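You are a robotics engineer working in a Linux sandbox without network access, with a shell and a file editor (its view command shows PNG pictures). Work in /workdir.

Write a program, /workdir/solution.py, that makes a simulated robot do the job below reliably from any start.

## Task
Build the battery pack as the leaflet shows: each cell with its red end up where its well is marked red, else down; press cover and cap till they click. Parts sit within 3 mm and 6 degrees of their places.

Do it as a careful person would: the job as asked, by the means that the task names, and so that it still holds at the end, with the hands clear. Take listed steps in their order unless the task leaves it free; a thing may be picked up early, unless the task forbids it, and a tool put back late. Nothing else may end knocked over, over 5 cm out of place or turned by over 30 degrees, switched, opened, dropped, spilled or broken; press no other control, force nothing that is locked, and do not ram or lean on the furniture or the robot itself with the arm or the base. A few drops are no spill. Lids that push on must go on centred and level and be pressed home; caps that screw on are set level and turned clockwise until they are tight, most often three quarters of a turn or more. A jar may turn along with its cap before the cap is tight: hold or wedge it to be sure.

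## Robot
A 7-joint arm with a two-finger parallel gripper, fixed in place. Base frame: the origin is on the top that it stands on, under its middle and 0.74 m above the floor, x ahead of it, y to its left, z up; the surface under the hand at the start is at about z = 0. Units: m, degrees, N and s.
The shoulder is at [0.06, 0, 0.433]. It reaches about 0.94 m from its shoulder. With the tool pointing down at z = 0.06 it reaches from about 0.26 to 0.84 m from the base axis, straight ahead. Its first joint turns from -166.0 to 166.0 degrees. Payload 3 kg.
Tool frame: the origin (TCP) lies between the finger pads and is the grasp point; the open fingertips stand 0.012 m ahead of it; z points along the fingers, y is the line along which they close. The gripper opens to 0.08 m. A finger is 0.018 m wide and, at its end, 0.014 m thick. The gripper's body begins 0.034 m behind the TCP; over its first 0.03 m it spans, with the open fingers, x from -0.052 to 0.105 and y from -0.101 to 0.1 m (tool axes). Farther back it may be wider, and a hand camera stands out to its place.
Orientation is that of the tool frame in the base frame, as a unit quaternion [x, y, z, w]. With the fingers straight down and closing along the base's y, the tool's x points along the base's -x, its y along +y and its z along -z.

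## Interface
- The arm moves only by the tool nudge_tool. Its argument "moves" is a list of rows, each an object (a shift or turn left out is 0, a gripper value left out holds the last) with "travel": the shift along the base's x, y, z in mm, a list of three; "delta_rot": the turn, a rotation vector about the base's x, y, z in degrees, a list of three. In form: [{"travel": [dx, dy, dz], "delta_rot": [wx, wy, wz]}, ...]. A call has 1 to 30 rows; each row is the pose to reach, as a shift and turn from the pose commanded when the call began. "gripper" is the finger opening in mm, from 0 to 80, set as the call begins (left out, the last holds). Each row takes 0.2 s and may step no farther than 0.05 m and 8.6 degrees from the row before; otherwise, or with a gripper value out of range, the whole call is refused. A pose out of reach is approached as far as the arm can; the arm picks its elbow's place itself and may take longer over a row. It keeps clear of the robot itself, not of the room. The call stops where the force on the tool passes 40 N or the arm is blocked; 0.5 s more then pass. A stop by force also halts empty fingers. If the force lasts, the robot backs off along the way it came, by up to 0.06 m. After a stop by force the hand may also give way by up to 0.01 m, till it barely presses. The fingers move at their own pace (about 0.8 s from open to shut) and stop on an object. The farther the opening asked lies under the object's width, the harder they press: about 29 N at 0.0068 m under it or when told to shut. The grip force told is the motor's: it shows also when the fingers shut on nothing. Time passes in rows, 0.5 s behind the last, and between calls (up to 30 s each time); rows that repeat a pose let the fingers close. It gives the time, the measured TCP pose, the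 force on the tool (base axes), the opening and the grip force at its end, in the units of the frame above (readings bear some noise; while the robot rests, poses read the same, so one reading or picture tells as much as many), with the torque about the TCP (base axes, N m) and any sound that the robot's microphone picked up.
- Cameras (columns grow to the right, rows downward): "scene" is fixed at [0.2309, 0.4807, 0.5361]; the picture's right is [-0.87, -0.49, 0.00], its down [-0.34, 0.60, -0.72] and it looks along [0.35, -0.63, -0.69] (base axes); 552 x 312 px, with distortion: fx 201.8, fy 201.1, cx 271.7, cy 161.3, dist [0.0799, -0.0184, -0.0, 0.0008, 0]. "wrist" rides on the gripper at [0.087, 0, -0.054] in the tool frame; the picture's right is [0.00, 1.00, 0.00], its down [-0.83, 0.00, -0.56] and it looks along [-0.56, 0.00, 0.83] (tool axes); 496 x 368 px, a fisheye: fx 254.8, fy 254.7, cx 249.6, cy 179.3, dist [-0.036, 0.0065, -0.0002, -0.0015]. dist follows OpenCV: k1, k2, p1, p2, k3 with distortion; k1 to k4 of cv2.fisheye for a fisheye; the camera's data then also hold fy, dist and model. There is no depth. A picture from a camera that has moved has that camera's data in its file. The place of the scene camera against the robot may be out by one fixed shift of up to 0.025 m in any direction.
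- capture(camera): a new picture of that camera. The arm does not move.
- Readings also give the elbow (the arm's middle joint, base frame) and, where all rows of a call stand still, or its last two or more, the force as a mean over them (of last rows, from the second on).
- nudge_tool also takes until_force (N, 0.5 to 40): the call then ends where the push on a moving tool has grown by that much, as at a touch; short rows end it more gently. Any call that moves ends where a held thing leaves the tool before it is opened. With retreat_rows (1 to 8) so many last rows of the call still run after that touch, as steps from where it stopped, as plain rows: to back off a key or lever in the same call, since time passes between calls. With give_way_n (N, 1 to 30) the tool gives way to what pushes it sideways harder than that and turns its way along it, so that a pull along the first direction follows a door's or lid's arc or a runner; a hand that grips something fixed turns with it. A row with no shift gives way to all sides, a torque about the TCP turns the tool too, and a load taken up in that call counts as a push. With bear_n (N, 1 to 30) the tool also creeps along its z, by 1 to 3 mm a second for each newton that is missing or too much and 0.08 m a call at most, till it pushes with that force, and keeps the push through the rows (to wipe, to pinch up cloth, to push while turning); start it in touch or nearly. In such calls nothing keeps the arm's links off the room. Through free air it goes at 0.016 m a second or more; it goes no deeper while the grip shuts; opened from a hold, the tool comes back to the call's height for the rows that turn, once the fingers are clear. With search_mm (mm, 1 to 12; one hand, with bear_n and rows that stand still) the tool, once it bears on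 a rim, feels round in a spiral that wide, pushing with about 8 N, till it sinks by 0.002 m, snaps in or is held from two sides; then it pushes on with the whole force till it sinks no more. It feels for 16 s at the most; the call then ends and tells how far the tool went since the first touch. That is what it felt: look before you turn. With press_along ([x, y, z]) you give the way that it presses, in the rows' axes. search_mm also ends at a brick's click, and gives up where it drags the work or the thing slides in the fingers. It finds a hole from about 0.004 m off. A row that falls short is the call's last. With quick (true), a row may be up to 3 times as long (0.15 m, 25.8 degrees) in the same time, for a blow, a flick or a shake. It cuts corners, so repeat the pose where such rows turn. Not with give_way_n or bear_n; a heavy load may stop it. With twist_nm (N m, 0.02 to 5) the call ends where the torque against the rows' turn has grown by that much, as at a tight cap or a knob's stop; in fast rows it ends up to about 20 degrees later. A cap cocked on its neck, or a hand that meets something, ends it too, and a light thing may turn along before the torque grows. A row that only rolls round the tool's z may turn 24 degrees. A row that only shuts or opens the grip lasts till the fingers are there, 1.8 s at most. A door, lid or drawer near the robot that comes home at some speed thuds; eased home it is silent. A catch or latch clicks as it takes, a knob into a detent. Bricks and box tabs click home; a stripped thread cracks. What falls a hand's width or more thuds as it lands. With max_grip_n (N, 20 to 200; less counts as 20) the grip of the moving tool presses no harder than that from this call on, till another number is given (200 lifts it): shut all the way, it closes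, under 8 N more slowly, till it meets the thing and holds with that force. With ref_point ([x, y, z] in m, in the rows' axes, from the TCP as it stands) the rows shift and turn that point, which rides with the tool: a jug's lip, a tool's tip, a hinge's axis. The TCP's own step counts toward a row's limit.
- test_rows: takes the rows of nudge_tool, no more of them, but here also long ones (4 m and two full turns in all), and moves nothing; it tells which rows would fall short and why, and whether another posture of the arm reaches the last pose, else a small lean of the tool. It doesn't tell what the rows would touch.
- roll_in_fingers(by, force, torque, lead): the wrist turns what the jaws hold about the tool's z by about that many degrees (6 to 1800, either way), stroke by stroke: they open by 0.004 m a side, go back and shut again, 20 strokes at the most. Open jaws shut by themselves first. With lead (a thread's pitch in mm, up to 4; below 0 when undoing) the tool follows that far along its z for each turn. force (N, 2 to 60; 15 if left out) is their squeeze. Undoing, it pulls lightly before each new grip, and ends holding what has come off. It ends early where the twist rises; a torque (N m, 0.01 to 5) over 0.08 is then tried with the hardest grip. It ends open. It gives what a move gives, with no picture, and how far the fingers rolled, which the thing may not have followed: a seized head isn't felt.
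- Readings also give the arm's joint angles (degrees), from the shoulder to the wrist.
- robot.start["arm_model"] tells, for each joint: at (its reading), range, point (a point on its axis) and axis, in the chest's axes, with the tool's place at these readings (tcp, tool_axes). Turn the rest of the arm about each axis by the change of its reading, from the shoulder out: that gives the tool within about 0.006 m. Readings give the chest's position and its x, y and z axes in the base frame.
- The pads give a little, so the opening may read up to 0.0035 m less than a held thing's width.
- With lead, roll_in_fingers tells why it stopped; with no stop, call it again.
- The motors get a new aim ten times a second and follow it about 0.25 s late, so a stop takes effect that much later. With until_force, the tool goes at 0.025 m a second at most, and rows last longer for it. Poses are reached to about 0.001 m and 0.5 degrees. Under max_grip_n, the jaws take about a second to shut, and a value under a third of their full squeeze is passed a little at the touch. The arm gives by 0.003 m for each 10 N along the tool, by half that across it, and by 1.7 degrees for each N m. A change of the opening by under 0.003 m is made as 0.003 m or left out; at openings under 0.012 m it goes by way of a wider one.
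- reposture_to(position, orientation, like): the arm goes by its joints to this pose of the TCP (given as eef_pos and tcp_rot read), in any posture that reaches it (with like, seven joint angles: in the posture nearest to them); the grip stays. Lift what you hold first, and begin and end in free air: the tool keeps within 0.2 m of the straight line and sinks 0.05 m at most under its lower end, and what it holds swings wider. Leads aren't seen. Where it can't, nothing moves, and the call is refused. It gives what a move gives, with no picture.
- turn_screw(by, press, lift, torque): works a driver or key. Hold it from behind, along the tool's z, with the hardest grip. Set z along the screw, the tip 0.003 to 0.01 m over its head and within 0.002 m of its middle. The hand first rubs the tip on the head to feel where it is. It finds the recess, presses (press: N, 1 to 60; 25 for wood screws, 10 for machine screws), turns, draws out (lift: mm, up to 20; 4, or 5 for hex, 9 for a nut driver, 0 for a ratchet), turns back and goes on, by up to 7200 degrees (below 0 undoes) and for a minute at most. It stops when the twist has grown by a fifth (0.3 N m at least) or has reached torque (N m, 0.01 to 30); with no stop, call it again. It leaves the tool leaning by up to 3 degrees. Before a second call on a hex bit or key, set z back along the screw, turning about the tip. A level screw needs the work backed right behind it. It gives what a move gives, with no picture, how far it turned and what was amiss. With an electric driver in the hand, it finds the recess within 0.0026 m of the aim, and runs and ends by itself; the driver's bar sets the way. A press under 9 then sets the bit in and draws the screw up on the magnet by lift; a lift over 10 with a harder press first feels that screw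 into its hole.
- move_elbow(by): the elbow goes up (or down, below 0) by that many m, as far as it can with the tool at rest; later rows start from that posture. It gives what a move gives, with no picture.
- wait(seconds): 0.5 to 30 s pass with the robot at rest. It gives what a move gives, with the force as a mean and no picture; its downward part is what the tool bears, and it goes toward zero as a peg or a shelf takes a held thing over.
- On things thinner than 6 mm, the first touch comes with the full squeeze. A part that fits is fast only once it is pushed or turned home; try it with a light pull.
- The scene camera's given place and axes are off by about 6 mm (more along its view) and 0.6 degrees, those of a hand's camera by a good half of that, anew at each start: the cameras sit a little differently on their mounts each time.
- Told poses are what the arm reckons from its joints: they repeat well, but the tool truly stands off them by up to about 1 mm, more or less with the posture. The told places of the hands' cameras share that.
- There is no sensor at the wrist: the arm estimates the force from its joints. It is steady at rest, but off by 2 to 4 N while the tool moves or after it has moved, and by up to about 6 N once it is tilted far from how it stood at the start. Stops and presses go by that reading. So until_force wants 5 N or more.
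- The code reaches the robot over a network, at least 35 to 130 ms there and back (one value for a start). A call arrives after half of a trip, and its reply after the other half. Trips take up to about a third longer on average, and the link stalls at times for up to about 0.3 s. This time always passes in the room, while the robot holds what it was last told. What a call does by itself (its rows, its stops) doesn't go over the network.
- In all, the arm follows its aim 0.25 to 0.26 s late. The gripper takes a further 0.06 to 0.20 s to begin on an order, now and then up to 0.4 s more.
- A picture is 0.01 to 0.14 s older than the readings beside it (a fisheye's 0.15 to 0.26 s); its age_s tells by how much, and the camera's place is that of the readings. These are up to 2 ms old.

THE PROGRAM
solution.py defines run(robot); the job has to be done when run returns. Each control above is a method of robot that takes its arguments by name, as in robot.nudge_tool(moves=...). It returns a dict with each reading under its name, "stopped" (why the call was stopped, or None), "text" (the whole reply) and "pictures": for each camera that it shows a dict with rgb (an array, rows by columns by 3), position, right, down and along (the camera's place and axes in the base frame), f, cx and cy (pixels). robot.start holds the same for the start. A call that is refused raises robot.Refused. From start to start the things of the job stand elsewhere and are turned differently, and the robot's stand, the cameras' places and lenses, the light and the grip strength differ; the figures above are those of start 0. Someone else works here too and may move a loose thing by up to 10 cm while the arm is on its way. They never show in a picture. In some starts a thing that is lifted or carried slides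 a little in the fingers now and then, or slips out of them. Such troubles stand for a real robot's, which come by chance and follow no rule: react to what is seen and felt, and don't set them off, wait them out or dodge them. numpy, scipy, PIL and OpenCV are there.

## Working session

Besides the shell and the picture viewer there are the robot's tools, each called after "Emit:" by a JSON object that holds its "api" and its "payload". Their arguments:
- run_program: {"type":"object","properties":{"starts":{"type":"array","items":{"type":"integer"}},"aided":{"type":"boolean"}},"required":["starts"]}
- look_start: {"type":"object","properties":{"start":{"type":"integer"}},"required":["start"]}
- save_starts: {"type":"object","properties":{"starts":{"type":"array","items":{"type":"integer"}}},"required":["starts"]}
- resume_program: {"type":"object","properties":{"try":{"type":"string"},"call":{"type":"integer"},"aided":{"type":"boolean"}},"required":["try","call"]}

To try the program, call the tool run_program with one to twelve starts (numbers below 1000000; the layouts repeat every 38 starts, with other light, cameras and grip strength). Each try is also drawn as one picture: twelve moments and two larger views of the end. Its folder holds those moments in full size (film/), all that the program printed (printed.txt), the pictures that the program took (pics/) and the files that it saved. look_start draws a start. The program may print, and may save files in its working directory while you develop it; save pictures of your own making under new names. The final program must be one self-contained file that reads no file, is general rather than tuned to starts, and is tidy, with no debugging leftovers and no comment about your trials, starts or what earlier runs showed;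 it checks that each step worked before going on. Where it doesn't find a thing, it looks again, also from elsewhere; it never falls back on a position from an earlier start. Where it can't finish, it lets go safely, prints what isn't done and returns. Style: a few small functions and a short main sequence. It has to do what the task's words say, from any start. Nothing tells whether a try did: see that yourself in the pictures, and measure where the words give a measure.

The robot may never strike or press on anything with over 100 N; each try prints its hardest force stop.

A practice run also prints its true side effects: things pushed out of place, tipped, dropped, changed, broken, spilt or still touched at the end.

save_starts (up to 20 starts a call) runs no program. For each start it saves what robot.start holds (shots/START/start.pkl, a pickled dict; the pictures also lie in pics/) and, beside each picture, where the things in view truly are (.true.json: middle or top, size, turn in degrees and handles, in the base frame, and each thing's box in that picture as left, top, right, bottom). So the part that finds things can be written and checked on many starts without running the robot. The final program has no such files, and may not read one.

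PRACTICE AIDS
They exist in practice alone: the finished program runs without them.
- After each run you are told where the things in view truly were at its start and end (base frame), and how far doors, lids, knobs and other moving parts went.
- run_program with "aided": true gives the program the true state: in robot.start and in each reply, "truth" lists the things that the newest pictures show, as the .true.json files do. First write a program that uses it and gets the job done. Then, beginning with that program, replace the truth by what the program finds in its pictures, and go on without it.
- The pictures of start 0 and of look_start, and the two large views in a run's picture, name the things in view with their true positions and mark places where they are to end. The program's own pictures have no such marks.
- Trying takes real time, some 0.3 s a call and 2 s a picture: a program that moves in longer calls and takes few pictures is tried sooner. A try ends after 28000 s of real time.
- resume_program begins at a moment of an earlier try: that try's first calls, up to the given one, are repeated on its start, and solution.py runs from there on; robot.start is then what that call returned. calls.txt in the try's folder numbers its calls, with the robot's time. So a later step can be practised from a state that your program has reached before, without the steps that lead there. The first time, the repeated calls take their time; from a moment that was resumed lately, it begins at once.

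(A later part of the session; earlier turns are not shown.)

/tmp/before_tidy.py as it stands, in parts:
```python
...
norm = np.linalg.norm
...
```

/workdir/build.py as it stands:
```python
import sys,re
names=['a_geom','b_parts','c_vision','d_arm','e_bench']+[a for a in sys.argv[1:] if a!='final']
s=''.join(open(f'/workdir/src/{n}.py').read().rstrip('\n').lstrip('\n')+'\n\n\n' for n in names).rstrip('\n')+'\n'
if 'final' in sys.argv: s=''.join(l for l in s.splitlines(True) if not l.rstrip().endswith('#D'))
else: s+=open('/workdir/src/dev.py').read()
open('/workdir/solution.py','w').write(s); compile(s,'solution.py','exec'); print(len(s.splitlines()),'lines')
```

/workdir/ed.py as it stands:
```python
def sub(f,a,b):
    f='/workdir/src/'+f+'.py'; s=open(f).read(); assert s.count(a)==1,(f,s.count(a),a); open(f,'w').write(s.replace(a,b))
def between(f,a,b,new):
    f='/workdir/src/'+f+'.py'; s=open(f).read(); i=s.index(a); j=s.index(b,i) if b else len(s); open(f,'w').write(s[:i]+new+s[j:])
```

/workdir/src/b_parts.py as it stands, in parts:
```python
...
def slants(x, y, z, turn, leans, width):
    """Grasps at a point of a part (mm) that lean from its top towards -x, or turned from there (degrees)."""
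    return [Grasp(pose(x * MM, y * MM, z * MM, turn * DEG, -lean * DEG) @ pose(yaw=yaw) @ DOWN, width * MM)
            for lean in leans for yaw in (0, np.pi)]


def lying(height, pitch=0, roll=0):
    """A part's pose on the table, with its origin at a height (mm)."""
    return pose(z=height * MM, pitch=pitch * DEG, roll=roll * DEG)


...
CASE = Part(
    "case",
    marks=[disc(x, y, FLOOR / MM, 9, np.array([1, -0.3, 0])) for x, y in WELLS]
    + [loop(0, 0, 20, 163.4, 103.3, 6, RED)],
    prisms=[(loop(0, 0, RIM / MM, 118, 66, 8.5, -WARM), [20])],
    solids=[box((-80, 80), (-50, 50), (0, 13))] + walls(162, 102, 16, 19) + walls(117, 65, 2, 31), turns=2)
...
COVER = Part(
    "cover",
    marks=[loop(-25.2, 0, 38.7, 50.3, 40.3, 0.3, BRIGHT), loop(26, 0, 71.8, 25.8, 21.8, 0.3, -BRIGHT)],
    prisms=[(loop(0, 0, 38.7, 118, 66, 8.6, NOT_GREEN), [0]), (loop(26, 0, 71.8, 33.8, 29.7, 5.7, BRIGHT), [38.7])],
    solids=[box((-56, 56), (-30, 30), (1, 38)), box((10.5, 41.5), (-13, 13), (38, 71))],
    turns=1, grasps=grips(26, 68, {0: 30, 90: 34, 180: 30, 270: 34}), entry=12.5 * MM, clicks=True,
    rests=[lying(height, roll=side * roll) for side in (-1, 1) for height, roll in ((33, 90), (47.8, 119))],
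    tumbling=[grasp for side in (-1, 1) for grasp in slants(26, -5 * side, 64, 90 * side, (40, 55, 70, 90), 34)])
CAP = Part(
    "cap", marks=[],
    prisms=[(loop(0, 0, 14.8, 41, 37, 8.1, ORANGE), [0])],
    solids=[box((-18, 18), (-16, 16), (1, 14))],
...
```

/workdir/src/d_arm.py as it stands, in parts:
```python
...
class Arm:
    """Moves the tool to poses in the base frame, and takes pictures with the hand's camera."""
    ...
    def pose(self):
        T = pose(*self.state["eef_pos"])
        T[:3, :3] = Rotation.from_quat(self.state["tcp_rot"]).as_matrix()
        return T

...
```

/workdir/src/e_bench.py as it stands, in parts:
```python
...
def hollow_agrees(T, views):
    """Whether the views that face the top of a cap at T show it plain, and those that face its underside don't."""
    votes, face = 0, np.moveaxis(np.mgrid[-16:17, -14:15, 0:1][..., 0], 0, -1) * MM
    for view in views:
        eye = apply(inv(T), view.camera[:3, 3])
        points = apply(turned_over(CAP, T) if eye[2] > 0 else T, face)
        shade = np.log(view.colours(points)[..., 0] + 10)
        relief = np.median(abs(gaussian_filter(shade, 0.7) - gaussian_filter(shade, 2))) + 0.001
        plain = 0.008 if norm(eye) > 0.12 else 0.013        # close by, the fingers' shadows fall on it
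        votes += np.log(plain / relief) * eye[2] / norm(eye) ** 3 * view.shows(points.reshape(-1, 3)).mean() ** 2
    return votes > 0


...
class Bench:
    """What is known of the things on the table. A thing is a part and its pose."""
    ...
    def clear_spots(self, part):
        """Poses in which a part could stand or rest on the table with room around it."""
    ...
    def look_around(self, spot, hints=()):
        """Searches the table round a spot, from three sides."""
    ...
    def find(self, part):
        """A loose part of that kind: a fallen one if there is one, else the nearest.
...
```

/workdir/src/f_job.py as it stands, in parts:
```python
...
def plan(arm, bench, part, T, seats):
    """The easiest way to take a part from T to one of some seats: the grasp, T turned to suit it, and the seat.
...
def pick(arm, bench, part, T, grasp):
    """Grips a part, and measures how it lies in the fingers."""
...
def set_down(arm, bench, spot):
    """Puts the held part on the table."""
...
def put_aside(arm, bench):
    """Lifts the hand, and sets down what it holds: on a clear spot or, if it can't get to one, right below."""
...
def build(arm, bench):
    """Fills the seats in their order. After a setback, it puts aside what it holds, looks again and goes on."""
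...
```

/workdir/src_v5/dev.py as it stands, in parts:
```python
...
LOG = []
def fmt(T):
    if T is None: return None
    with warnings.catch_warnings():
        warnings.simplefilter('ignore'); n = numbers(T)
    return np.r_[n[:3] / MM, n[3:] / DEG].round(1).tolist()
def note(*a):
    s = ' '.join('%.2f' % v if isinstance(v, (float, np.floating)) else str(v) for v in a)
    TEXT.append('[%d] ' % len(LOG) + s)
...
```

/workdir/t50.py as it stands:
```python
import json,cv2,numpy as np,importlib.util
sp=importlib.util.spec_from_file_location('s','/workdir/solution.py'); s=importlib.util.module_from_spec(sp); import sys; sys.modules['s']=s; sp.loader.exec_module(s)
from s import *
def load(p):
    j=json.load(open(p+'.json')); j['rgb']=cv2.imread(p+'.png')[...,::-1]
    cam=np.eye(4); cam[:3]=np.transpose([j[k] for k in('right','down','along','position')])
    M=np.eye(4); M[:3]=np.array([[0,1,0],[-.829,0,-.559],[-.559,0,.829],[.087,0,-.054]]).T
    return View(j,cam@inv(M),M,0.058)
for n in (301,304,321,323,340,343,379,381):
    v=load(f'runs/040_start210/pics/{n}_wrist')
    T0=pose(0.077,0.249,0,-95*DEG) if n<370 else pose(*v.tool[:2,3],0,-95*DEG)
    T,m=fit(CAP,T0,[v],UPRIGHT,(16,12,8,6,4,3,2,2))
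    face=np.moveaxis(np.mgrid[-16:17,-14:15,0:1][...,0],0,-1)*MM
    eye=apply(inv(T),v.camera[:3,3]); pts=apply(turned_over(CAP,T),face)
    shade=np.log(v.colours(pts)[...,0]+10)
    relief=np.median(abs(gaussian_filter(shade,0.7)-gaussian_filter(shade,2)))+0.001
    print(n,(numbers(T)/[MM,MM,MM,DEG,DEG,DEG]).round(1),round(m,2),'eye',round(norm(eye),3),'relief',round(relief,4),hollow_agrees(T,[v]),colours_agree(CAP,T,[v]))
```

View /workdir/v/m.png

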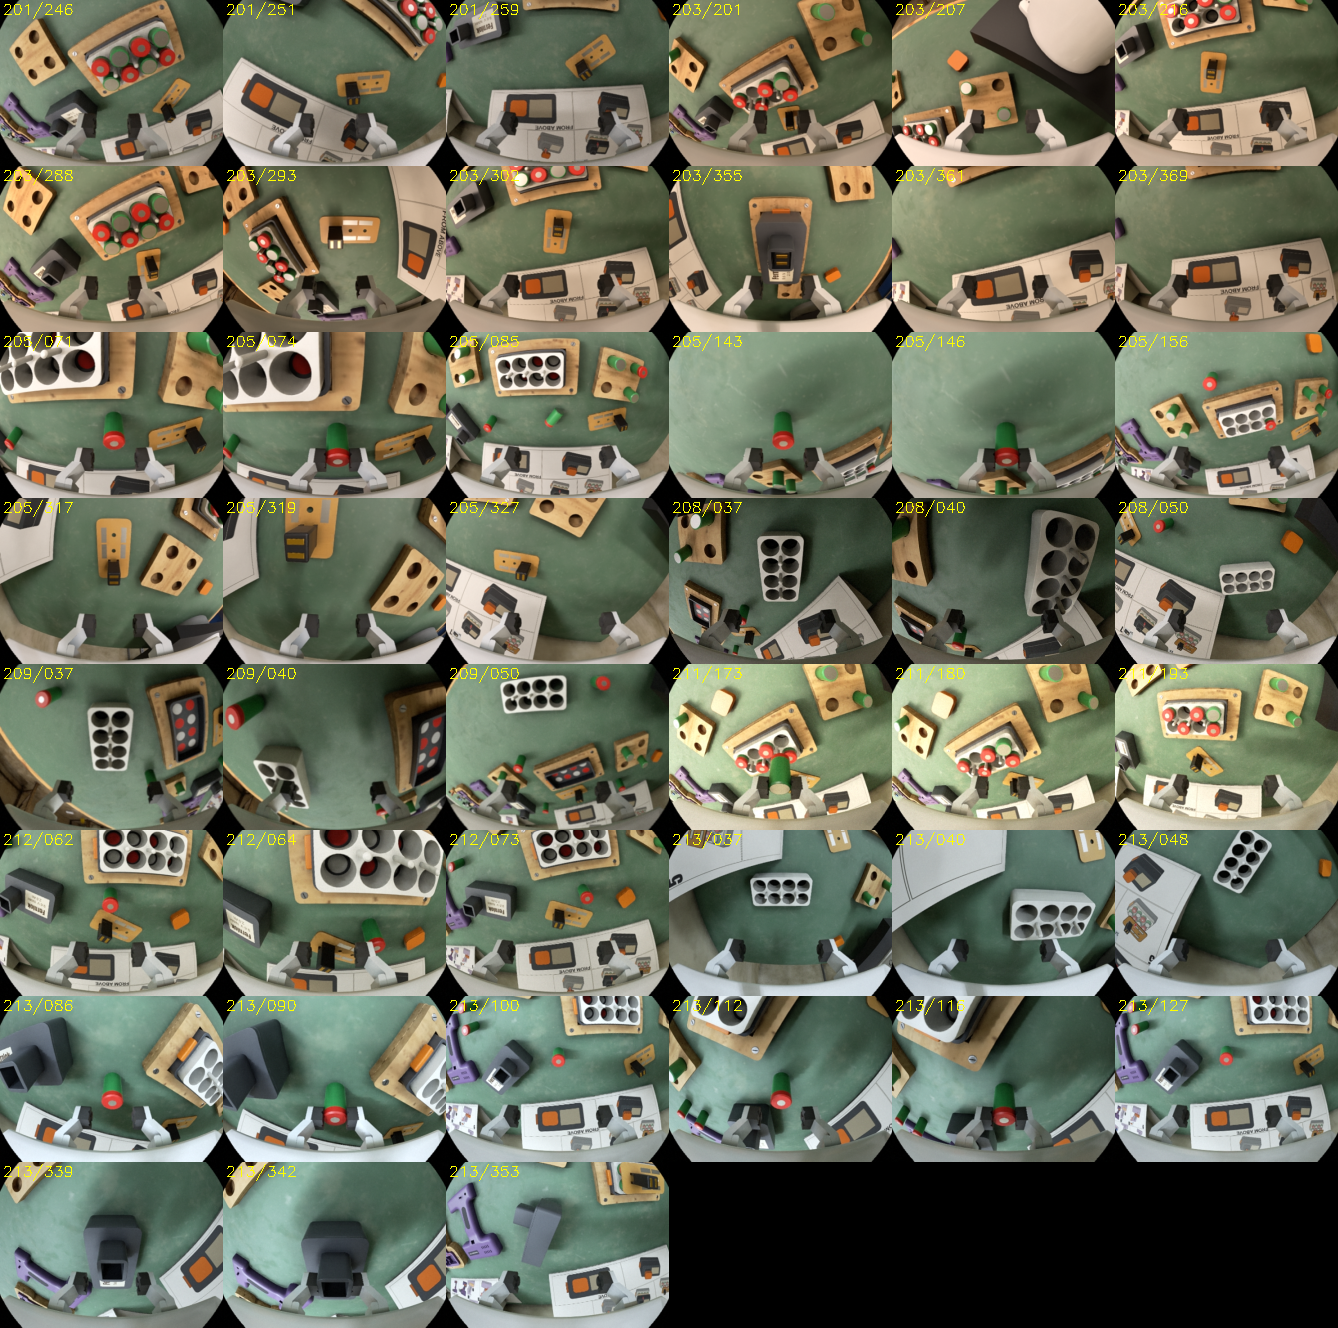

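```bash
cd /workdir && python - <<'EOF'
from ed import *
sub('e_bench','plain = 0.008 if norm(eye) > 0.12 else 0.013','plain = 0.008 if norm(eye) > 0.17 else 0.013')
EOF
python build.py final f_job && python t50.py | cut -c1-140 && rm -rf src_v6 && cp -r src src_v6
```

```text
1299 lines
301 [ 76.2 250.5  -0.  -94.9   0.    0. ] 1.0 eye 0.227 relief 0.0031 True 1.0
304 [ 76.  250.7  -0.9 -94.7   0.    0. ] 0.98 eye 0.141 relief 0.0085 True 1.0
321 [ 76.4 250.3   0.4 -95.3   0.    0. ] 1.0 eye 0.233 relief 0.0032 True 1.0
323 [ 76.  250.9  -1.2 -94.9   0.    0. ] 0.93 eye 0.142 relief 0.0088 True 1.0
340 [ 7.630e+01  2.502e+02 -1.000e-01 -9.490e+01  0.000e+00  0.000e+00] 1.0 eye 0.234 relief 0.003 True 1.0
343 [ 76.2 250.9  -1.2 -94.7   0.    0. ] 0.95 eye 0.142 relief 0.0087 True 1.0
379 [ 78.4 271.    0.7 -95.4   0.    0. ] 0.91 eye 0.189 relief 0.0033 True 1.0
381 [ 78.7 270.8   1.2 -95.6   0.    0. ] 0.85 eye 0.12 relief 0.005 True 1.0
```

Emit:
{"api": "run_program", "payload": {"starts": [220,221,222,223,224,225,226,227,228], "aided": false}}

```text
start 220: the program ran to its end; ended at 404 s after 295 calls; force stops 0; side effects: none; picture: runs/041_start220/film.png
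truly, at the start (base frame, m): cell spacer middle [0.489, 0.068, 0.026], turned 54.0 degrees; battery cell middle [0.353, 0.056, 0.022], turned -167.0 degrees; battery cell middle [0.254, 0.278, 0.027], turned 159.0 degrees; battery cell middle [0.332, 0.336, 0.022], turned -175.0 degrees; battery cell middle [0.285, 0.209, 0.027], turned 159.0 degrees; battery cell middle [0.607, 0.054, 0.027], turned -170.0 degrees; battery cell middle [0.655, 0.198, 0.022], turned 103.0 degrees; battery cell middle [0.598, 0.107, 0.027], turned -170.0 degrees; battery cell middle [0.697, 0.323, 0.022], turned 82.0 degrees; link board middle [0.46, 0.333, 0.023], turned -80.0 degrees; battery cover middle [0.584, 0.313, 0.036], turned 0.0 degrees; terminal cap middle [0.154, 0.233, 0.008], turned 137.0 degrees; battery case middle [0.463, 0.2, 0.021], turned 0.0 degrees; cell stand middle [0.629, 0.086, 0.009], turned 10.0 degrees; cell stand middle [0.27, 0.244, 0.009], turned -21.0 degrees
truly, at the end (base frame, m): battery cover middle [0.461, 0.199, 0.068], turned 0.0 degrees; terminal cap middle [0.487, 0.199, 0.1], turned 180.0 degrees; battery case middle [0.463, 0.199, 0.021], turned 0.0 degrees; cell stand middle [0.629, 0.086, 0.009], turned 10.0 degrees; cell stand middle [0.27, 0.243, 0.009], turned -21.0 degrees; battery pack leaflet middle [0.409, 0.521, 0.133], turned 1.0 degrees; upper drill shell middle [0.853, 0.22, 0.015], turned 0.0 degrees
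The battery pack is built.

start 221: the program ran to its end; ended at 362 s after 277 calls; force stops 0; side effects: none; picture: runs/041_start221/film.png
truly, at the start (base frame, m): cell spacer middle [0.1, 0.328, 0.026], turned -113.0 degrees; battery cell middle [0.235, 0.259, 0.027], turned 156.0 degrees; battery cell middle [0.258, 0.308, 0.027], turned 156.0 degrees; battery cell middle [0.348, 0.192, 0.022], turned 172.0 degrees; battery cell middle [0.284, 0.237, 0.027], turned 156.0 degrees; battery cell middle [0.529, 0.048, 0.027], turned 163.0 degrees; battery cell middle [0.717, 0.232, 0.022], turned -23.0 degrees; battery cell middle [0.544, 0.099, 0.027], turned 163.0 degrees; battery cell middle [0.651, 0.186, 0.022], turned 66.0 degrees; link board middle [0.437, 0.342, 0.023], turned -127.0 degrees; battery cover middle [0.658, 0.338, 0.036], turned 82.0 degrees; terminal cap middle [0.437, 0.065, 0.008], turned -37.0 degrees; cell stand middle [0.271, 0.273, 0.009], turned -24.0 degrees; battery pack leaflet middle [0.478, 0.523, 0.133], turned 0.0 degrees; battery case middle [0.463, 0.2, 0.021], turned 0.0 degrees
truly, at the end (base frame, m): battery cover middle [0.461, 0.199, 0.068], turned 0.0 degrees; terminal cap middle [0.487, 0.2, 0.1], turned 0.0 degrees; battery case middle [0.463, 0.199, 0.021], turned 0.0 degrees; cell stand middle [0.562, 0.066, 0.009], turned -17.0 degrees; cell stand middle [0.271, 0.273, 0.009], turned -24.0 degrees; battery pack leaflet middle [0.478, 0.523, 0.133], turned 0.0 degrees; upper drill shell middle [0.853, 0.22, 0.015], turned 0.0 degrees
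The battery pack is built.

start 222: the program ran to its end; ended at 374 s after 294 calls; force stops 0; side effects: none; picture: runs/041_start222/film.png
truly, at the start (base frame, m): cell spacer middle [0.321, 0.088, 0.026], turned 36.0 degrees; battery cell middle [0.229, 0.078, 0.022], turned -34.0 degrees; battery cell middle [0.081, 0.27, 0.027], turned -167.0 degrees; battery cell middle [0.304, 0.356, 0.022], turned -78.0 degrees; battery cell middle [0.146, 0.23, 0.027], turned -167.0 degrees; battery cell middle [0.452, 0.159, 0.027], turned 172.0 degrees; battery cell middle [0.419, -0.025, 0.022], turned 145.0 degrees; battery cell middle [0.46, 0.213, 0.027], turned 172.0 degrees; battery cell middle [0.594, 0.196, 0.022], turned -50.0 degrees; link board middle [0.126, 0.367, 0.023], turned -13.0 degrees; battery cover middle [0.529, 0.387, 0.036], turned 13.0 degrees; terminal cap middle [-0.019, 0.409, 0.008], turned 39.0 degrees; battery pack leaflet middle [0.237, 0.552, 0.133], turned -1.0 degrees; battery case middle [0.313, 0.25, 0.021], turned 0.0 degrees; cell stand middle [0.113, 0.25, 0.009], turned 13.0 degrees; cell stand middle [0.483, 0.182, 0.009], turned -8.0 degrees
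truly, at the end (base frame, m): battery cover middle [0.311, 0.249, 0.068], turned 0.0 degrees; terminal cap middle [0.337, 0.249, 0.1], turned 0.0 degrees; battery case middle [0.313, 0.249, 0.021], turned 0.0 degrees; cell stand middle [0.483, 0.182, 0.009], turned -8.0 degrees; cell stand middle [0.113, 0.25, 0.009], turned 13.0 degrees; battery pack leaflet middle [0.237, 0.552, 0.133], turned -1.0 degrees; upper drill shell middle [0.703, 0.27, 0.015], turned 0.0 degrees
The battery pack is built.

start 223: the program ran to its end; ended at 405 s after 303 calls; force stops 0; side effects: none; picture: runs/041_start223/film.png
truly, at the start (base frame, m): cell spacer middle [0.232, 0.378, 0.026], turned 172.0 degrees; battery cell middle [0.276, 0.084, 0.022], turned -70.0 degrees; battery cell middle [0.245, 0.248, 0.027], turned 162.0 degrees; battery cell middle [0.334, 0.354, 0.022], turned -176.0 degrees; battery cell middle [0.28, 0.181, 0.027], turned 162.0 degrees; battery cell middle [0.574, 0.109, 0.027], turned -175.0 degrees; battery cell middle [0.731, 0.261, 0.022], turned -62.0 degrees; battery cell middle [0.569, 0.163, 0.027], turned -175.0 degrees; battery cell middle [0.665, 0.374, 0.022], turned -91.0 degrees; link board middle [0.55, 0.359, 0.023], turned -17.0 degrees; battery cover middle [0.452, 0.089, 0.036], turned 73.0 degrees; terminal cap middle [0.137, 0.301, 0.008], turned -85.0 degrees; cell stand middle [0.262, 0.214, 0.009], turned -18.0 degrees; battery pack leaflet middle [0.46, 0.574, 0.133], turned 0.0 degrees; battery case middle [0.463, 0.25, 0.021], turned 0.0 degrees
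truly, at the end (base frame, m): battery cover middle [0.461, 0.249, 0.068], turned 0.0 degrees; terminal cap middle [0.487, 0.249, 0.1], turned 180.0 degrees; battery case middle [0.463, 0.249, 0.021], turned 0.0 degrees; cell stand middle [0.598, 0.138, 0.009], turned 5.0 degrees; cell stand middle [0.262, 0.215, 0.009], turned -18.0 degrees; battery pack leaflet middle [0.46, 0.574, 0.133], turned 0.0 degrees; upper drill shell middle [0.853, 0.27, 0.015], turned 0.0 degrees
Trying again, as the cover slipped from the fingers.
The battery pack is built.

start 224: the program ran to its end; ended at 364 s after 292 calls; force stops 0; side effects: none; picture: runs/041_start224/film.png
truly, at the start (base frame, m): cell spacer middle [0.423, 0.08, 0.026], turned -136.0 degrees; battery cell middle [0.254, -0.064, 0.022], turned -114.0 degrees; battery cell middle [0.322, 0.021, 0.027], turned 135.0 degrees; battery cell middle [0.518, -0.019, 0.022], turned 75.0 degrees; battery cell middle [0.322, -0.056, 0.027], turned 135.0 degrees; battery cell middle [0.478, -0.334, 0.027], turned 149.0 degrees; battery cell middle [0.567, -0.226, 0.022], turned -169.0 degrees; battery cell middle [0.506, -0.288, 0.027], turned 149.0 degrees; battery cell middle [0.651, -0.294, 0.022], turned 144.0 degrees; link board middle [0.248, 0.105, 0.023], turned -54.0 degrees; battery cover middle [0.643, -0.109, 0.036], turned -169.0 degrees; terminal cap middle [0.38, -0.195, 0.008], turned 163.0 degrees; battery pack leaflet middle [0.696, 0.116, 0.133], turned -45.0 degrees; battery case middle [0.468, -0.115, 0.021], turned -45.0 degrees; cell stand middle [0.322, -0.018, 0.009], turned -45.0 degrees
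truly, at the end (base frame, m): battery cover middle [0.467, -0.114, 0.068], turned -45.0 degrees; terminal cap middle [0.485, -0.133, 0.1], turned 136.0 degrees; battery case middle [0.468, -0.116, 0.021], turned -45.0 degrees; cell stand middle [0.515, -0.325, 0.009], turned -31.0 degrees; cell stand middle [0.322, -0.018, 0.009], turned -45.0 degrees; battery pack leaflet middle [0.696, 0.116, 0.133], turned -45.0 degrees; upper drill shell middle [0.759, -0.377, 0.015], turned -45.0 degrees
The battery pack is built.

start 225: the program ran to its end; ended at 355 s after 281 calls; force stops 0; side effects: none; picture: runs/041_start225/film.png
truly, at the start (base frame, m): cell spacer middle [0.27, 0.381, 0.026], turned 152.0 degrees; battery cell middle [0.344, 0.104, 0.027], turned 175.0 degrees; battery cell middle [0.349, 0.158, 0.027], turned 175.0 degrees; battery cell middle [0.254, 0.179, 0.022], turned 79.0 degrees; battery cell middle [0.398, 0.099, 0.027], turned 175.0 degrees; battery cell middle [0.559, 0.176, 0.027], turned 167.0 degrees; battery cell middle [0.472, 0.003, 0.022], turned -131.0 degrees; battery cell middle [0.571, 0.229, 0.027], turned 167.0 degrees; battery cell middle [0.607, 0.31, 0.022], turned -171.0 degrees; link board middle [0.404, 0.405, 0.023], turned 13.0 degrees; battery cover middle [0.524, 0.388, 0.036], turned 85.0 degrees; terminal cap middle [0.211, 0.498, 0.008], turned -141.0 degrees; battery case middle [0.413, 0.25, 0.021], turned 0.0 degrees; cell stand middle [0.374, 0.128, 0.009], turned -5.0 degrees; cell stand middle [0.591, 0.197, 0.009], turned -13.0 degrees; battery pack leaflet middle [0.475, 0.572, 0.133], turned -3.0 degrees
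truly, at the end (base frame, m): battery cover middle [0.411, 0.25, 0.068], turned 0.0 degrees; terminal cap middle [0.437, 0.25, 0.1], turned 180.0 degrees; battery case middle [0.413, 0.25, 0.021], turned 0.0 degrees; cell stand middle [0.373, 0.128, 0.009], turned -6.0 degrees; cell stand middle [0.591, 0.197, 0.009], turned -13.0 degrees; battery pack leaflet middle [0.475, 0.572, 0.133], turned -3.0 degrees; upper drill shell middle [0.803, 0.271, 0.015], turned 0.0 degrees
The battery pack is built.

start 226: the program ran to its end; ended at 376 s after 283 calls; force stops 0; side effects: none; picture: runs/041_start226/film.png
truly, at the start (base frame, m): cell spacer middle [0.204, 0.341, 0.026], turned -1.0 degrees; battery cell middle [0.399, 0.093, 0.022], turned 62.0 degrees; battery cell middle [0.261, 0.204, 0.027], turned -179.0 degrees; battery cell middle [0.334, 0.246, 0.022], turned -53.0 degrees; battery cell middle [0.316, 0.151, 0.027], turned -179.0 degrees; battery cell middle [0.628, 0.151, 0.027], turned 169.0 degrees; battery cell middle [0.635, 0.045, 0.022], turned 141.0 degrees; battery cell middle [0.638, 0.204, 0.027], turned 169.0 degrees; battery cell middle [0.556, 0.322, 0.022], turned 110.0 degrees; link board middle [0.458, 0.323, 0.023], turned -177.0 degrees; battery cover middle [0.535, 0.015, 0.036], turned 111.0 degrees; terminal cap middle [0.354, 0.341, 0.008], turned 86.0 degrees; battery case middle [0.463, 0.2, 0.021], turned 0.0 degrees; cell stand middle [0.66, 0.172, 0.009], turned -11.0 degrees; cell stand middle [0.289, 0.178, 0.009], turned 1.0 degrees
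truly, at the end (base frame, m): battery cover middle [0.461, 0.199, 0.068], turned 0.0 degrees; terminal cap middle [0.487, 0.2, 0.1], turned 0.0 degrees; battery case middle [0.463, 0.199, 0.021], turned 0.0 degrees; cell stand middle [0.659, 0.172, 0.009], turned -11.0 degrees; cell stand middle [0.289, 0.178, 0.009], turned 1.0 degrees; battery pack leaflet middle [0.46, 0.524, 0.133], turned 0.0 degrees; upper drill shell middle [0.853, 0.22, 0.015], turned 0.0 degrees
The battery pack is built.

start 227: the program ran to its end; ended at 397 s after 318 calls; force stops 0; side effects: none; picture: runs/041_start227/film.png
truly, at the start (base frame, m): cell spacer middle [0.358, 0.328, 0.026], turned -119.0 degrees; battery cell middle [0.366, 0.01, 0.027], turned -147.0 degrees; battery cell middle [0.336, 0.055, 0.027], turned -147.0 degrees; battery cell middle [0.348, 0.163, 0.022], turned 122.0 degrees; battery cell middle [0.411, 0.04, 0.027], turned -147.0 degrees; battery cell middle [0.602, 0.006, 0.027], turned -143.0 degrees; battery cell middle [0.705, 0.031, 0.022], turned -113.0 degrees; battery cell middle [0.569, 0.049, 0.027], turned -143.0 degrees; battery cell middle [0.66, 0.178, 0.022], turned 178.0 degrees; link board middle [0.549, 0.358, 0.023], turned 105.0 degrees; battery cover middle [0.695, 0.345, 0.036], turned 30.0 degrees; terminal cap middle [0.221, 0.279, 0.008], turned -114.0 degrees; battery pack leaflet middle [0.481, 0.529, 0.133], turned 0.0 degrees; battery case middle [0.463, 0.2, 0.021], turned 0.0 degrees; cell stand middle [0.374, 0.048, 0.009], turned 33.0 degrees
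truly, at the end (base frame, m): battery cover middle [0.461, 0.199, 0.068], turned 0.0 degrees; terminal cap middle [0.487, 0.199, 0.1], turned 180.0 degrees; battery case middle [0.463, 0.199, 0.021], turned 0.0 degrees; cell stand middle [0.373, 0.048, 0.009], turned 33.0 degrees; cell stand middle [0.607, 0.044, 0.009], turned 37.0 degrees; battery pack leaflet middle [0.481, 0.529, 0.133], turned 0.0 degrees; upper drill shell middle [0.853, 0.22, 0.015], turned 0.0 degrees
Trying again, as the spacer is not where it was seen.
The battery pack is built.

start 228: the program ran to its end; ended at 671 s after 431 calls; force stops 0; side effects: none; picture: runs/041_start228/film.png
truly, at the start (base frame, m): cell spacer middle [0.26, 0.076, 0.026], turned 151.0 degrees; battery cell middle [0.209, 0.213, 0.027], turned 178.0 degrees; battery cell middle [0.211, 0.267, 0.027], turned 178.0 degrees; battery cell middle [0.302, 0.41, 0.022], turned -150.0 degrees; battery cell middle [0.263, 0.21, 0.027], turned 178.0 degrees; battery cell middle [0.531, 0.103, 0.027], turned 178.0 degrees; battery cell middle [0.658, 0.228, 0.022], turned 109.0 degrees; battery cell middle [0.533, 0.157, 0.027], turned 178.0 degrees; battery cell middle [0.538, 0.397, 0.022], turned -161.0 degrees; link board middle [0.302, 0.338, 0.023], turned -6.0 degrees; battery cover middle [0.64, 0.42, 0.036], turned -93.0 degrees; terminal cap middle [0.411, 0.143, 0.008], turned 35.0 degrees; battery case middle [0.413, 0.25, 0.021], turned 0.0 degrees; cell stand middle [0.559, 0.129, 0.009], turned -2.0 degrees; cell stand middle [0.237, 0.239, 0.009], turned -2.0 degrees; upper drill shell middle [0.803, 0.27, 0.015], turned 0.0 degrees
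truly, at the end (base frame, m): battery cover middle [0.411, 0.249, 0.068], turned -1.0 degrees; terminal cap middle [0.437, 0.249, 0.1], turned 179.0 degrees; battery case middle [0.413, 0.249, 0.021], turned 0.0 degrees; cell stand middle [0.558, 0.129, 0.009], turned -2.0 degrees; cell stand middle [0.236, 0.238, 0.009], turned -3.0 degrees; battery pack leaflet middle [0.354, 0.579, 0.133], turned 0.0 degrees; upper drill shell middle [0.803, 0.27, 0.015], turned 0.0 degrees
Trying again, as the red-up cell slipped from the fingers.
Trying again, as the red-up cell is not where it was seen.
Trying again, as the white-up cell slipped from the fingers.
Trying again, as the cover slipped from the fingers.
The battery pack is built.
```

```bash
cd /workdir && python verify.py 041 220:0.463:0.2:0 221:0.463:0.2:0 222:0.313:0.25:0 223:0.463:0.25:0 224:0.468:-0.115:-45 225:0.413:0.25:0 226:0.463:0.2:0 227:0.463:0.2:0 228:0.413:0.25:0 && python -c "
import cv2;i=cv2.imread('/workdir/v/verify.png');cv2.imwrite('/workdir/v/verify.png',cv2.resize(i,None,fx=.65,fy=.65,interpolation=cv2.INTER_AREA))"; for k in "link board" spacer cover cap; do echo "$k: $(grep -l "$k slipped" runs/*/printed.txt | sed 's/runs.//; s/.printed.txt//' | tr '\n' ' ')"; done; cat src/x_drop.py src/x_fall.py
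```

```text
220 12
221 12
222 12
223 12
224 12
225 12
226 12
227 12
228 12
link board: 031_start12 033_start117 037_start130 
spacer: 022_start28 037_start128 037_start130 038_start135 
cover: 032_start106 040_start213 041_start223 041_start228 
cap: 
import random
RNG = random.Random()
_cross = Bench.cross
def cross(self, goal, **options):
    arm = self.arm
    if arm.load and sys._getframe(1).f_code.co_name == 'insert' and RNG.random() < (0.4 if not arm.load.turns else OTHERS) and cross.count < 3:
        cross.count += 1
        height = max(0.087 + arm.aim[2, 3], goal[2, 3] + 0.07)
        way = arm.path(crossing(arm.aim, goal, height), 0.6)
        k = RNG.randrange(4, len(way) + 1)
        arm.attempt(*way[:k])
        name, arm.load = arm.load.name, None
        arm.state = arm.robot.nudge_tool(moves=arm.rows([arm.aim] * 3), gripper=80)
        note('DROP', name, k, len(way), fmt(arm.pose)[:3])
        raise Setback('it was dropped')
    return _cross(self, goal, **options)
cross.count = 0
OTHERS = 0.0
Bench.cross = cross
import random
RNG = random.Random()
QUEUE = []
KEY = {SPACER: 'spacer', BOARD: 'board', COVER: 'cover', CAP: 'cap'}
def truth_of(arm, part):
    for entry in LOG[::-1]:
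        for t in entry[5] or []:
            if KEY.get(part, '?') in t['name']: return t['centre'], t['yaw'], t.get('tilt')
def next_step(bench):
    if bench.fresh: note('LANDED', bench.fresh.name, truth_of(bench.arm, bench.fresh)); bench.fresh = None
    return (QUEUE[0], CASE, pose(z=0.05)) if QUEUE else None
def insert(arm, bench, guide, offset):
    part = QUEUE.pop(0)
    note('RECOVERED', part.name, truth_of(arm, part)); arm.tried = []
    if not QUEUE or QUEUE[0] is not part:
        return put_aside(arm, bench)
    solids = [TABLE] + BASE + solids_of(bench.others())
    loose = solids_of([(k, T) for k, T in bench.loose if k is not STAND]) + BASE
    for _ in range(3000):
        spot = bench.case @ pose(RNG.uniform(-.22, .22), RNG.uniform(-.16, .2))
        tool = pose(*spot[:2, 3], RNG.uniform(0.1, 0.15), RNG.uniform(0, 7), RNG.uniform(-1, 1), RNG.uniform(-.7, .7)) @ DOWN
        P = apply(tool @ arm.held, lattice(part.solids))
        if tilt(tool @ arm.held) > 35 * DEG and strain(tool, .08, solids) < 4.5 and gap(P, solids) > 0.015 and gap(P * [1, 1, 0.2], loose) > 0.04 and arm.reaches(tool, .2): break
    else: return put_aside(arm, bench)
    bench.cross(tool); arm.move(tool); arm.load = None
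    arm.state = arm.robot.nudge_tool(moves=arm.rows([arm.aim] * 3), gripper=80)
    bench.fresh = part
    note('DROP', part.name, fmt(tool @ arm.held))
    raise Tossed()
class Tossed(Exception): pass
def run(robot):
    arm = Arm(robot); bench = Bench(arm); bench.fresh = None
    global print
    print = lambda *a: None
    for part, count in PLAN:
        QUEUE[:] = [part] * (count + 1)
        while QUEUE:
            try: build(arm, bench)
            except Tossed:
                spot = arm.pose; put_aside(arm, bench)
                try: bench.look_around(spot)
                except Setback as s: note('SETBACK in look', s)
            except Setback as s:
                note('FAILED', part.name, s, truth_of(arm, part)); QUEUE.clear(); put_aside(arm, bench)
PLAN = [(CAP, 4), (COVER, 3), (BOARD, 3), (SPACER, 3)]
```

View /workdir/v/verify.png

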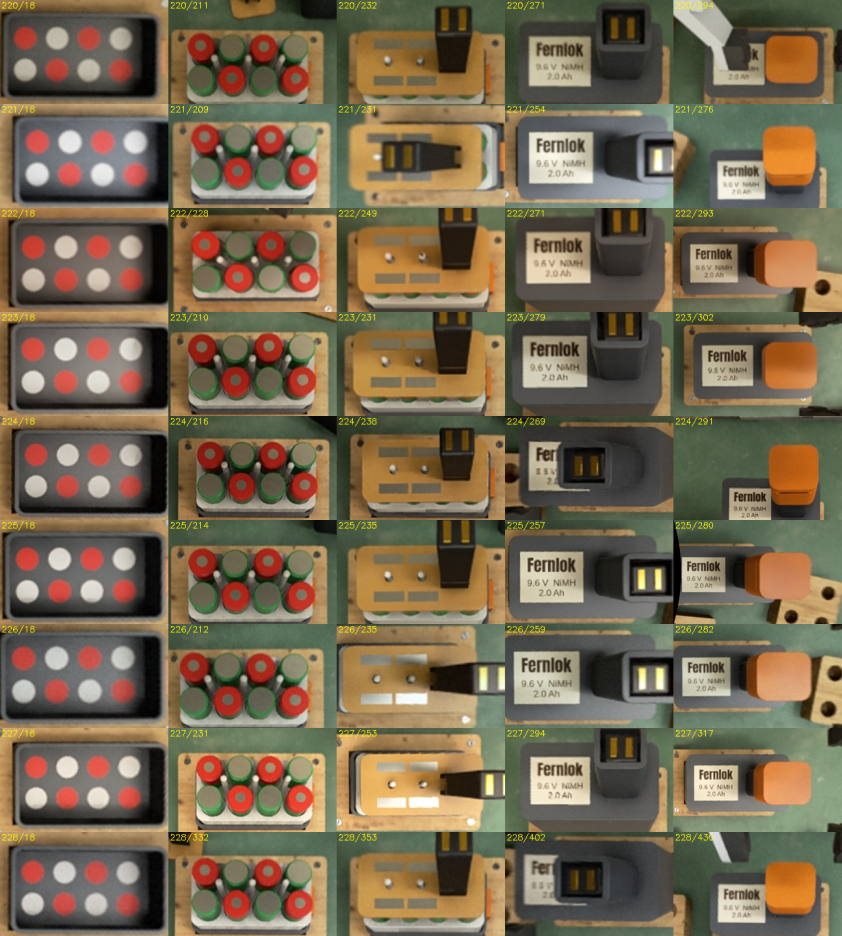

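```bash
cd /workdir && grep -h -E "LANDED (cover|link|spacer)" runs/*/notes.txt | cut -c1-110 | awk '{print $3,$NF}' | sort | uniq -c | head -40; cat src/x_drop2.py; cat t47.py | head -40; grep -l "154" runs/037*/notes.txt
```

```text
      4 cover 0)
      1 cover 88)
      5 link 0)
      1 link 112)
      4 spacer 0)
import random
RNG = random.Random()
_cross = Bench.cross
def cross(self, goal, **options):
    arm = self.arm
    if arm.load and sys._getframe(1).f_code.co_name == 'insert' and cross.done.count(arm.load) < {CAP: 2, COVER: 1}.get(arm.load, 0):
        cross.done.append(arm.load)
        height = max(0.087 + arm.aim[2, 3], goal[2, 3] + 0.07)
        way = arm.path(crossing(arm.aim, goal, height), 0.6)
        k = RNG.randrange(4, len(way) + 1)
        arm.attempt(*way[:k])
        name, arm.load = arm.load.name, None
        arm.state = arm.robot.nudge_tool(moves=arm.rows([arm.aim] * 3), gripper=80)
        note('DROP', name, k, len(way), fmt(arm.pose)[:3])
        raise Setback('it was dropped')
    return _cross(self, goal, **options)
cross.count = 0
OTHERS = 0.6
cross.done = []
Bench.cross = cross
KEY = {SPACER: 'spacer', BOARD: 'board', COVER: 'cover', CAP: 'cap'}
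_around = Bench.look_around
def around(self, spot, *a):
    _around(self, spot, *a)
    part = cross.done[-1] if cross.done else None
    for entry in LOG[:-4:-1]:
        for t in entry[5] or []:
            if KEY.get(part, '?') in t['name']: return note('LANDED', t['name'], t['centre'], t['yaw'], t.get('tilt'))
Bench.look_around = around
from t22 import *
def at_step(run,part):
    V,b=full(run); b.studied=b.case
    sp=raised(b.case,FLOOR)
    b.pack+=[(RED_CELL if k<4 else WHITE_CELL,sp@pose(x*MM,y*MM)) for k,(x,y) in enumerate(WELLS)]+[(BOARD,raised(sp,CELL_HEIGHT))]
    if part is CAP: b.pack.append((COVER,raised(b.case,RIM)))
    b.loose=[(k,T) for k,T in b.loose if k is STAND or (k is CAP and part is COVER)]
    return V,b
if __name__=='__main__':
  for run,part,idx in (('036_start120',COVER,(75,79,86)),('036_start122',COVER,(68,72,87,90)),('036_start123',COVER,(87,91)),('036_start124',COVER,(75,79)),('036_start125',CAP,(167,171,202)),('036_start121',CAP,(79,83,88,166))):
    V,b=at_step(run,part); L=list(b.loose); P=list(b.pack)
    for i in idx:
        b.loose=list(L); b.pack=list(P); t=time.time()
        far=V[i-1].tag=='survey'; vs=V[i-(4 if far else 3):i]
        c=b.case if far else pose(*np.mean([v.tool[:2,3] for v in vs],0))
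        tr=[(t['centre'],t['yaw'],t.get('tilt')) for v in vs for t in v.truth if part.name in t['name']][:1]
        dv.QUIET=True; b.search(vs,c,.55 if far else .2); dv.QUIET=False
        print(run[-3:],i,'far' if far else 'near',[fmt(T,0) for k,T in b.loose if k is part],tr,len(b.pack),round(time.time()-t))
runs/037_start127/notes.txt
runs/037_start129/notes.txt
runs/037_start130/notes.txt
```

```bash
cd /workdir && python - <<'EOF'
from ed import *
sub('b_parts','''    rests=[lying(height, roll=side * roll) for side in (-1, 1) for height, roll in ((33, 90), (47.8, 119))],
    tumbling=[grasp for side in (-1, 1) for grasp in slants(26, -5 * side, 64, 90 * side, (40, 55, 70, 90), 34)])
''','''    rests=[lying(height, roll=side * roll) for side in (-1, 1) for height, roll in ((33, 90), (47.8, 119))]
    + [lying(59, -90), lying(60.6, -154)],
    tumbling=[grasp for side in (-1, 1) for grasp in slants(26, -5 * side, 64, 90 * side, (40, 55, 70, 90), 34)]
    + slants(31, 0, 64, 180, (40, 55), 30) + slants(42, 0, 16, 180, (105, 120, 135), 66))
''')
EOF
cat > src/x_flip.py <<'EOF'
QUEUE = []
def truth_of():
    for entry in LOG[::-1]:
        for t in entry[5] or []:
            if 'cover' in t['name']: return t['centre'], t['yaw'], t.get('tilt')
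def next_step(bench):
    return (COVER, CASE, pose(z=0.05)) if QUEUE else None
def insert(arm, bench, guide, offset):
    QUEUE.pop(0); note('RECOVERED', truth_of()); arm.tried = []
    put_aside(arm, bench)
def run(robot):
    arm = Arm(robot); bench = Bench(arm)
    global print
    print = lambda *a: None
    for k in range(2):
        try:
            for rest in COVER.rests[-2:]:
                T = bench.find(COVER)
                seats = [S for S in bench.clear_spots(COVER) if norm(S[2, :3] - rest[2, :3]) < 0.01]
                saved, COVER.grasps = COVER.grasps, COVER.tumbling
                way = plan(arm, bench, COVER, T, seats); COVER.grasps = saved
                pick(arm, bench, COVER, way[1], way[0]); set_down(arm, bench, way[2]); arm.tried = []
                note('TURNED', fmt(way[2]), truth_of())
            bench.loose = [x for x in bench.loose if x[0] is not COVER]
            spot = arm.pose; put_aside(arm, bench)
            if k == 0: bench.look_around(spot)
            QUEUE[:] = [COVER]; build(arm, bench)
        except Setback as s:
            note('FAILED', s, truth_of()); QUEUE.clear(); put_aside(arm, bench); bench.look_around(arm.pose)
EOF
python build.py f_job x_flip
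```

```text
1393 lines
```

Emit:
{"api": "run_program", "payload": {"starts": [102,105,118], "aided": true}}

```text
start 102: the program ran to its end; ended at 57 s after 30 calls; force stops 0; side effects: none; picture: runs/042_start102/film.png
truly, at the start (base frame, m): cell spacer middle [0.198, 0.325, 0.026], turned -44.0 degrees; battery cell middle [0.263, 0.138, 0.027], turned 180.0 degrees; battery cell middle [0.263, 0.192, 0.027], turned 180.0 degrees; battery cell middle [0.345, 0.305, 0.022], turned -62.0 degrees; battery cell middle [0.317, 0.138, 0.027], turned 180.0 degrees; battery cell middle [0.603, 0.138, 0.027], turned 180.0 degrees; battery cell middle [0.702, 0.252, 0.022], turned -78.0 degrees; battery cell middle [0.603, 0.192, 0.027], turned 180.0 degrees; battery cell middle [0.492, 0.107, 0.022], turned 163.0 degrees; link board middle [0.313, -0.016, 0.023], turned -59.0 degrees; battery cover middle [0.513, -0.017, 0.036], turned -170.0 degrees; terminal cap middle [0.432, 0.104, 0.008], turned -31.0 degrees; cell stand middle [0.63, 0.165, 0.009], turned 0.0 degrees; battery case middle [0.463, 0.2, 0.021], turned 0.0 degrees; cell stand middle [0.29, 0.165, 0.009], turned 0.0 degrees; upper drill shell middle [0.853, 0.22, 0.015], turned 0.0 degrees
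truly, at the end (base frame, m): cell spacer middle [0.198, 0.325, 0.026], turned -44.0 degrees; battery cell middle [0.263, 0.138, 0.027], turned 180.0 degrees; battery cell middle [0.263, 0.192, 0.027], turned 180.0 degrees; battery cell middle [0.345, 0.305, 0.022], turned -62.0 degrees; battery cell middle [0.317, 0.138, 0.027], turned 180.0 degrees; battery cell middle [0.603, 0.138, 0.027], turned 180.0 degrees; battery cell middle [0.702, 0.252, 0.022], turned -78.0 degrees; battery cell middle [0.603, 0.192, 0.027], turned 180.0 degrees; battery cell middle [0.492, 0.107, 0.022], turned 163.0 degrees; link board middle [0.313, -0.016, 0.023], turned -59.0 degrees; battery cover middle [0.513, -0.017, 0.036], turned -170.0 degrees; terminal cap middle [0.432, 0.104, 0.008], turned -31.0 degrees; battery case middle [0.463, 0.2, 0.021], turned 0.0 degrees; cell stand middle [0.29, 0.165, 0.009], turned 0.0 degrees; cell stand middle [0.63, 0.165, 0.009], turned 0.0 degrees; battery pack leaflet middle [0.376, 0.515, 0.133], turned 1.0 degrees

start 105: the program ran to its end; ended at 54 s after 30 calls; force stops 0; side effects: none; picture: runs/042_start105/film.png
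truly, at the start (base frame, m): cell spacer middle [0.479, 0.044, 0.026], turned -102.0 degrees; battery cell middle [0.241, 0.175, 0.027], turned -142.0 degrees; battery cell middle [0.208, 0.218, 0.027], turned -142.0 degrees; battery cell middle [0.287, 0.354, 0.022], turned -90.0 degrees; battery cell middle [0.284, 0.209, 0.027], turned -142.0 degrees; battery cell middle [0.604, 0.15, 0.027], turned -180.0 degrees; battery cell middle [0.604, -0.005, 0.022], turned 8.0 degrees; battery cell middle [0.604, 0.204, 0.027], turned -180.0 degrees; battery cell middle [0.619, 0.08, 0.022], turned -88.0 degrees; link board middle [0.386, 0.329, 0.023], turned 108.0 degrees; battery cover middle [0.609, 0.323, 0.036], turned 83.0 degrees; terminal cap middle [0.216, 0.409, 0.008], turned 139.0 degrees; battery case middle [0.463, 0.2, 0.021], turned 0.0 degrees; cell stand middle [0.631, 0.177, 0.009], turned 0.0 degrees; cell stand middle [0.246, 0.213, 0.009], turned 38.0 degrees
truly, at the end (base frame, m): cell spacer middle [0.479, 0.044, 0.026], turned -102.0 degrees; battery cell middle [0.241, 0.175, 0.027], turned -142.0 degrees; battery cell middle [0.208, 0.218, 0.027], turned -142.0 degrees; battery cell middle [0.287, 0.354, 0.022], turned -90.0 degrees; battery cell middle [0.284, 0.209, 0.027], turned -142.0 degrees; battery cell middle [0.604, 0.15, 0.027], turned -180.0 degrees; battery cell middle [0.604, -0.005, 0.022], turned 8.0 degrees; battery cell middle [0.604, 0.204, 0.027], turned -180.0 degrees; battery cell middle [0.619, 0.08, 0.022], turned -88.0 degrees; link board middle [0.386, 0.329, 0.023], turned 108.0 degrees; battery cover middle [0.609, 0.323, 0.036], turned 83.0 degrees; terminal cap middle [0.216, 0.409, 0.008], turned 139.0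 degrees; battery case middle [0.463, 0.2, 0.021], turned 0.0 degrees; cell stand middle [0.246, 0.213, 0.009], turned 38.0 degrees; cell stand middle [0.631, 0.177, 0.009], turned 0.0 degrees; battery pack leaflet middle [0.559, 0.509, 0.133], turned 1.0 degrees

start 118: the program ran to its end; ended at 32 s after 27 calls; force stops 0; side effects: none; picture: runs/042_start118/film.png
truly, at the start (base frame, m): cell spacer middle [0.422, 0.009, 0.026], turned 64.0 degrees; battery cell middle [0.305, 0.046, 0.022], turned -167.0 degrees; battery cell middle [0.251, 0.185, 0.027], turned 165.0 degrees; battery cell middle [0.46, 0.233, 0.022], turned 180.0 degrees; battery cell middle [0.289, 0.119, 0.027], turned 165.0 degrees; battery cell middle [0.609, 0.089, 0.027], turned -173.0 degrees; battery cell middle [0.548, -0.006, 0.022], turned -112.0 degrees; battery cell middle [0.602, 0.142, 0.027], turned -173.0 degrees; battery cell middle [0.728, 0.079, 0.022], turned -13.0 degrees; link board middle [0.353, 0.289, 0.023], turned 112.0 degrees; battery cover middle [0.614, 0.272, 0.036], turned -135.0 degrees; terminal cap middle [0.14, 0.306, 0.008], turned -160.0 degrees; battery pack leaflet middle [0.433, 0.477, 0.133], turned 1.0 degrees; battery case middle [0.463, 0.15, 0.021], turned 0.0 degrees; cell stand middle [0.632, 0.119, 0.009], turned 7.0 degrees; cell stand middle [0.27, 0.152, 0.009], turned -15.0 degrees
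truly, at the end (base frame, m): cell spacer middle [0.422, 0.009, 0.026], turned 64.0 degrees; battery cell middle [0.305, 0.046, 0.022], turned -167.0 degrees; battery cell middle [0.251, 0.185, 0.027], turned 165.0 degrees; battery cell middle [0.46, 0.233, 0.022], turned 180.0 degrees; battery cell middle [0.289, 0.119, 0.027], turned 165.0 degrees; battery cell middle [0.609, 0.089, 0.027], turned -173.0 degrees; battery cell middle [0.548, -0.006, 0.022], turned -112.0 degrees; battery cell middle [0.602, 0.142, 0.027], turned -173.0 degrees; battery cell middle [0.728, 0.079, 0.022], turned -13.0 degrees; link board middle [0.353, 0.289, 0.023], turned 112.0 degrees; battery cover middle [0.614, 0.272, 0.036], turned -135.0 degrees; terminal cap middle [0.14, 0.306, 0.008], turned -160.0 degrees; battery case middle [0.463, 0.15, 0.021], turned 0.0 degrees; cell stand middle [0.632, 0.119, 0.009], turned 7.0 degrees; cell stand middle [0.27, 0.152, 0.009], turned -15.0 degrees; battery pack leaflet middle [0.433, 0.477, 0.133], turned 1.0 degrees
```

```bash
cd /workdir && for s in 102 118; do grep -v seen runs/042_start$s/notes.txt | tail -12 | cut -c1-200; done
```

```text
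[9]   unwinding [-25.2, -11.3, 56.3, 151.6, 16.4, 35.7, -57.0]
[9]   unwound [28.4, -6.6, 0.8, 151.9, -0.1, 34.7, -44.9]
[9] Traceback (most recent call last):
  File "solution.py", line 1388, in run
    try: _run(robot)
         ~~~~^^^^^^^
  File "solution.py", line 1347, in run
    pick(arm, bench, COVER, way[1], way[0]); set_down(arm, bench, way[2]); arm.tried = []
                            ~~~^^^
TypeError: 'NoneType' object is not subscriptable

[9] cpu 20.55
[9] calib [-0.7, 4.4, -4.6, 0.1, -0.1, 0.0] [459.6, 150.3, 0.0, 0.0, 0.0, 0.0] 0.84
[9] find leaflet [433.3, 379.5, -0.1, 0.9, 0.0, 0.0] 0.78 1.00
[9] Traceback (most recent call last):
  File "solution.py", line 1388, in run
    try: _run(robot)
         ~~~~^^^^^^^
  File "solution.py", line 1347, in run
    pick(arm, bench, COVER, way[1], way[0]); set_down(arm, bench, way[2]); arm.tried = []
                            ~~~^^^
TypeError: 'NoneType' object is not subscriptable

[9] cpu 19.68
```

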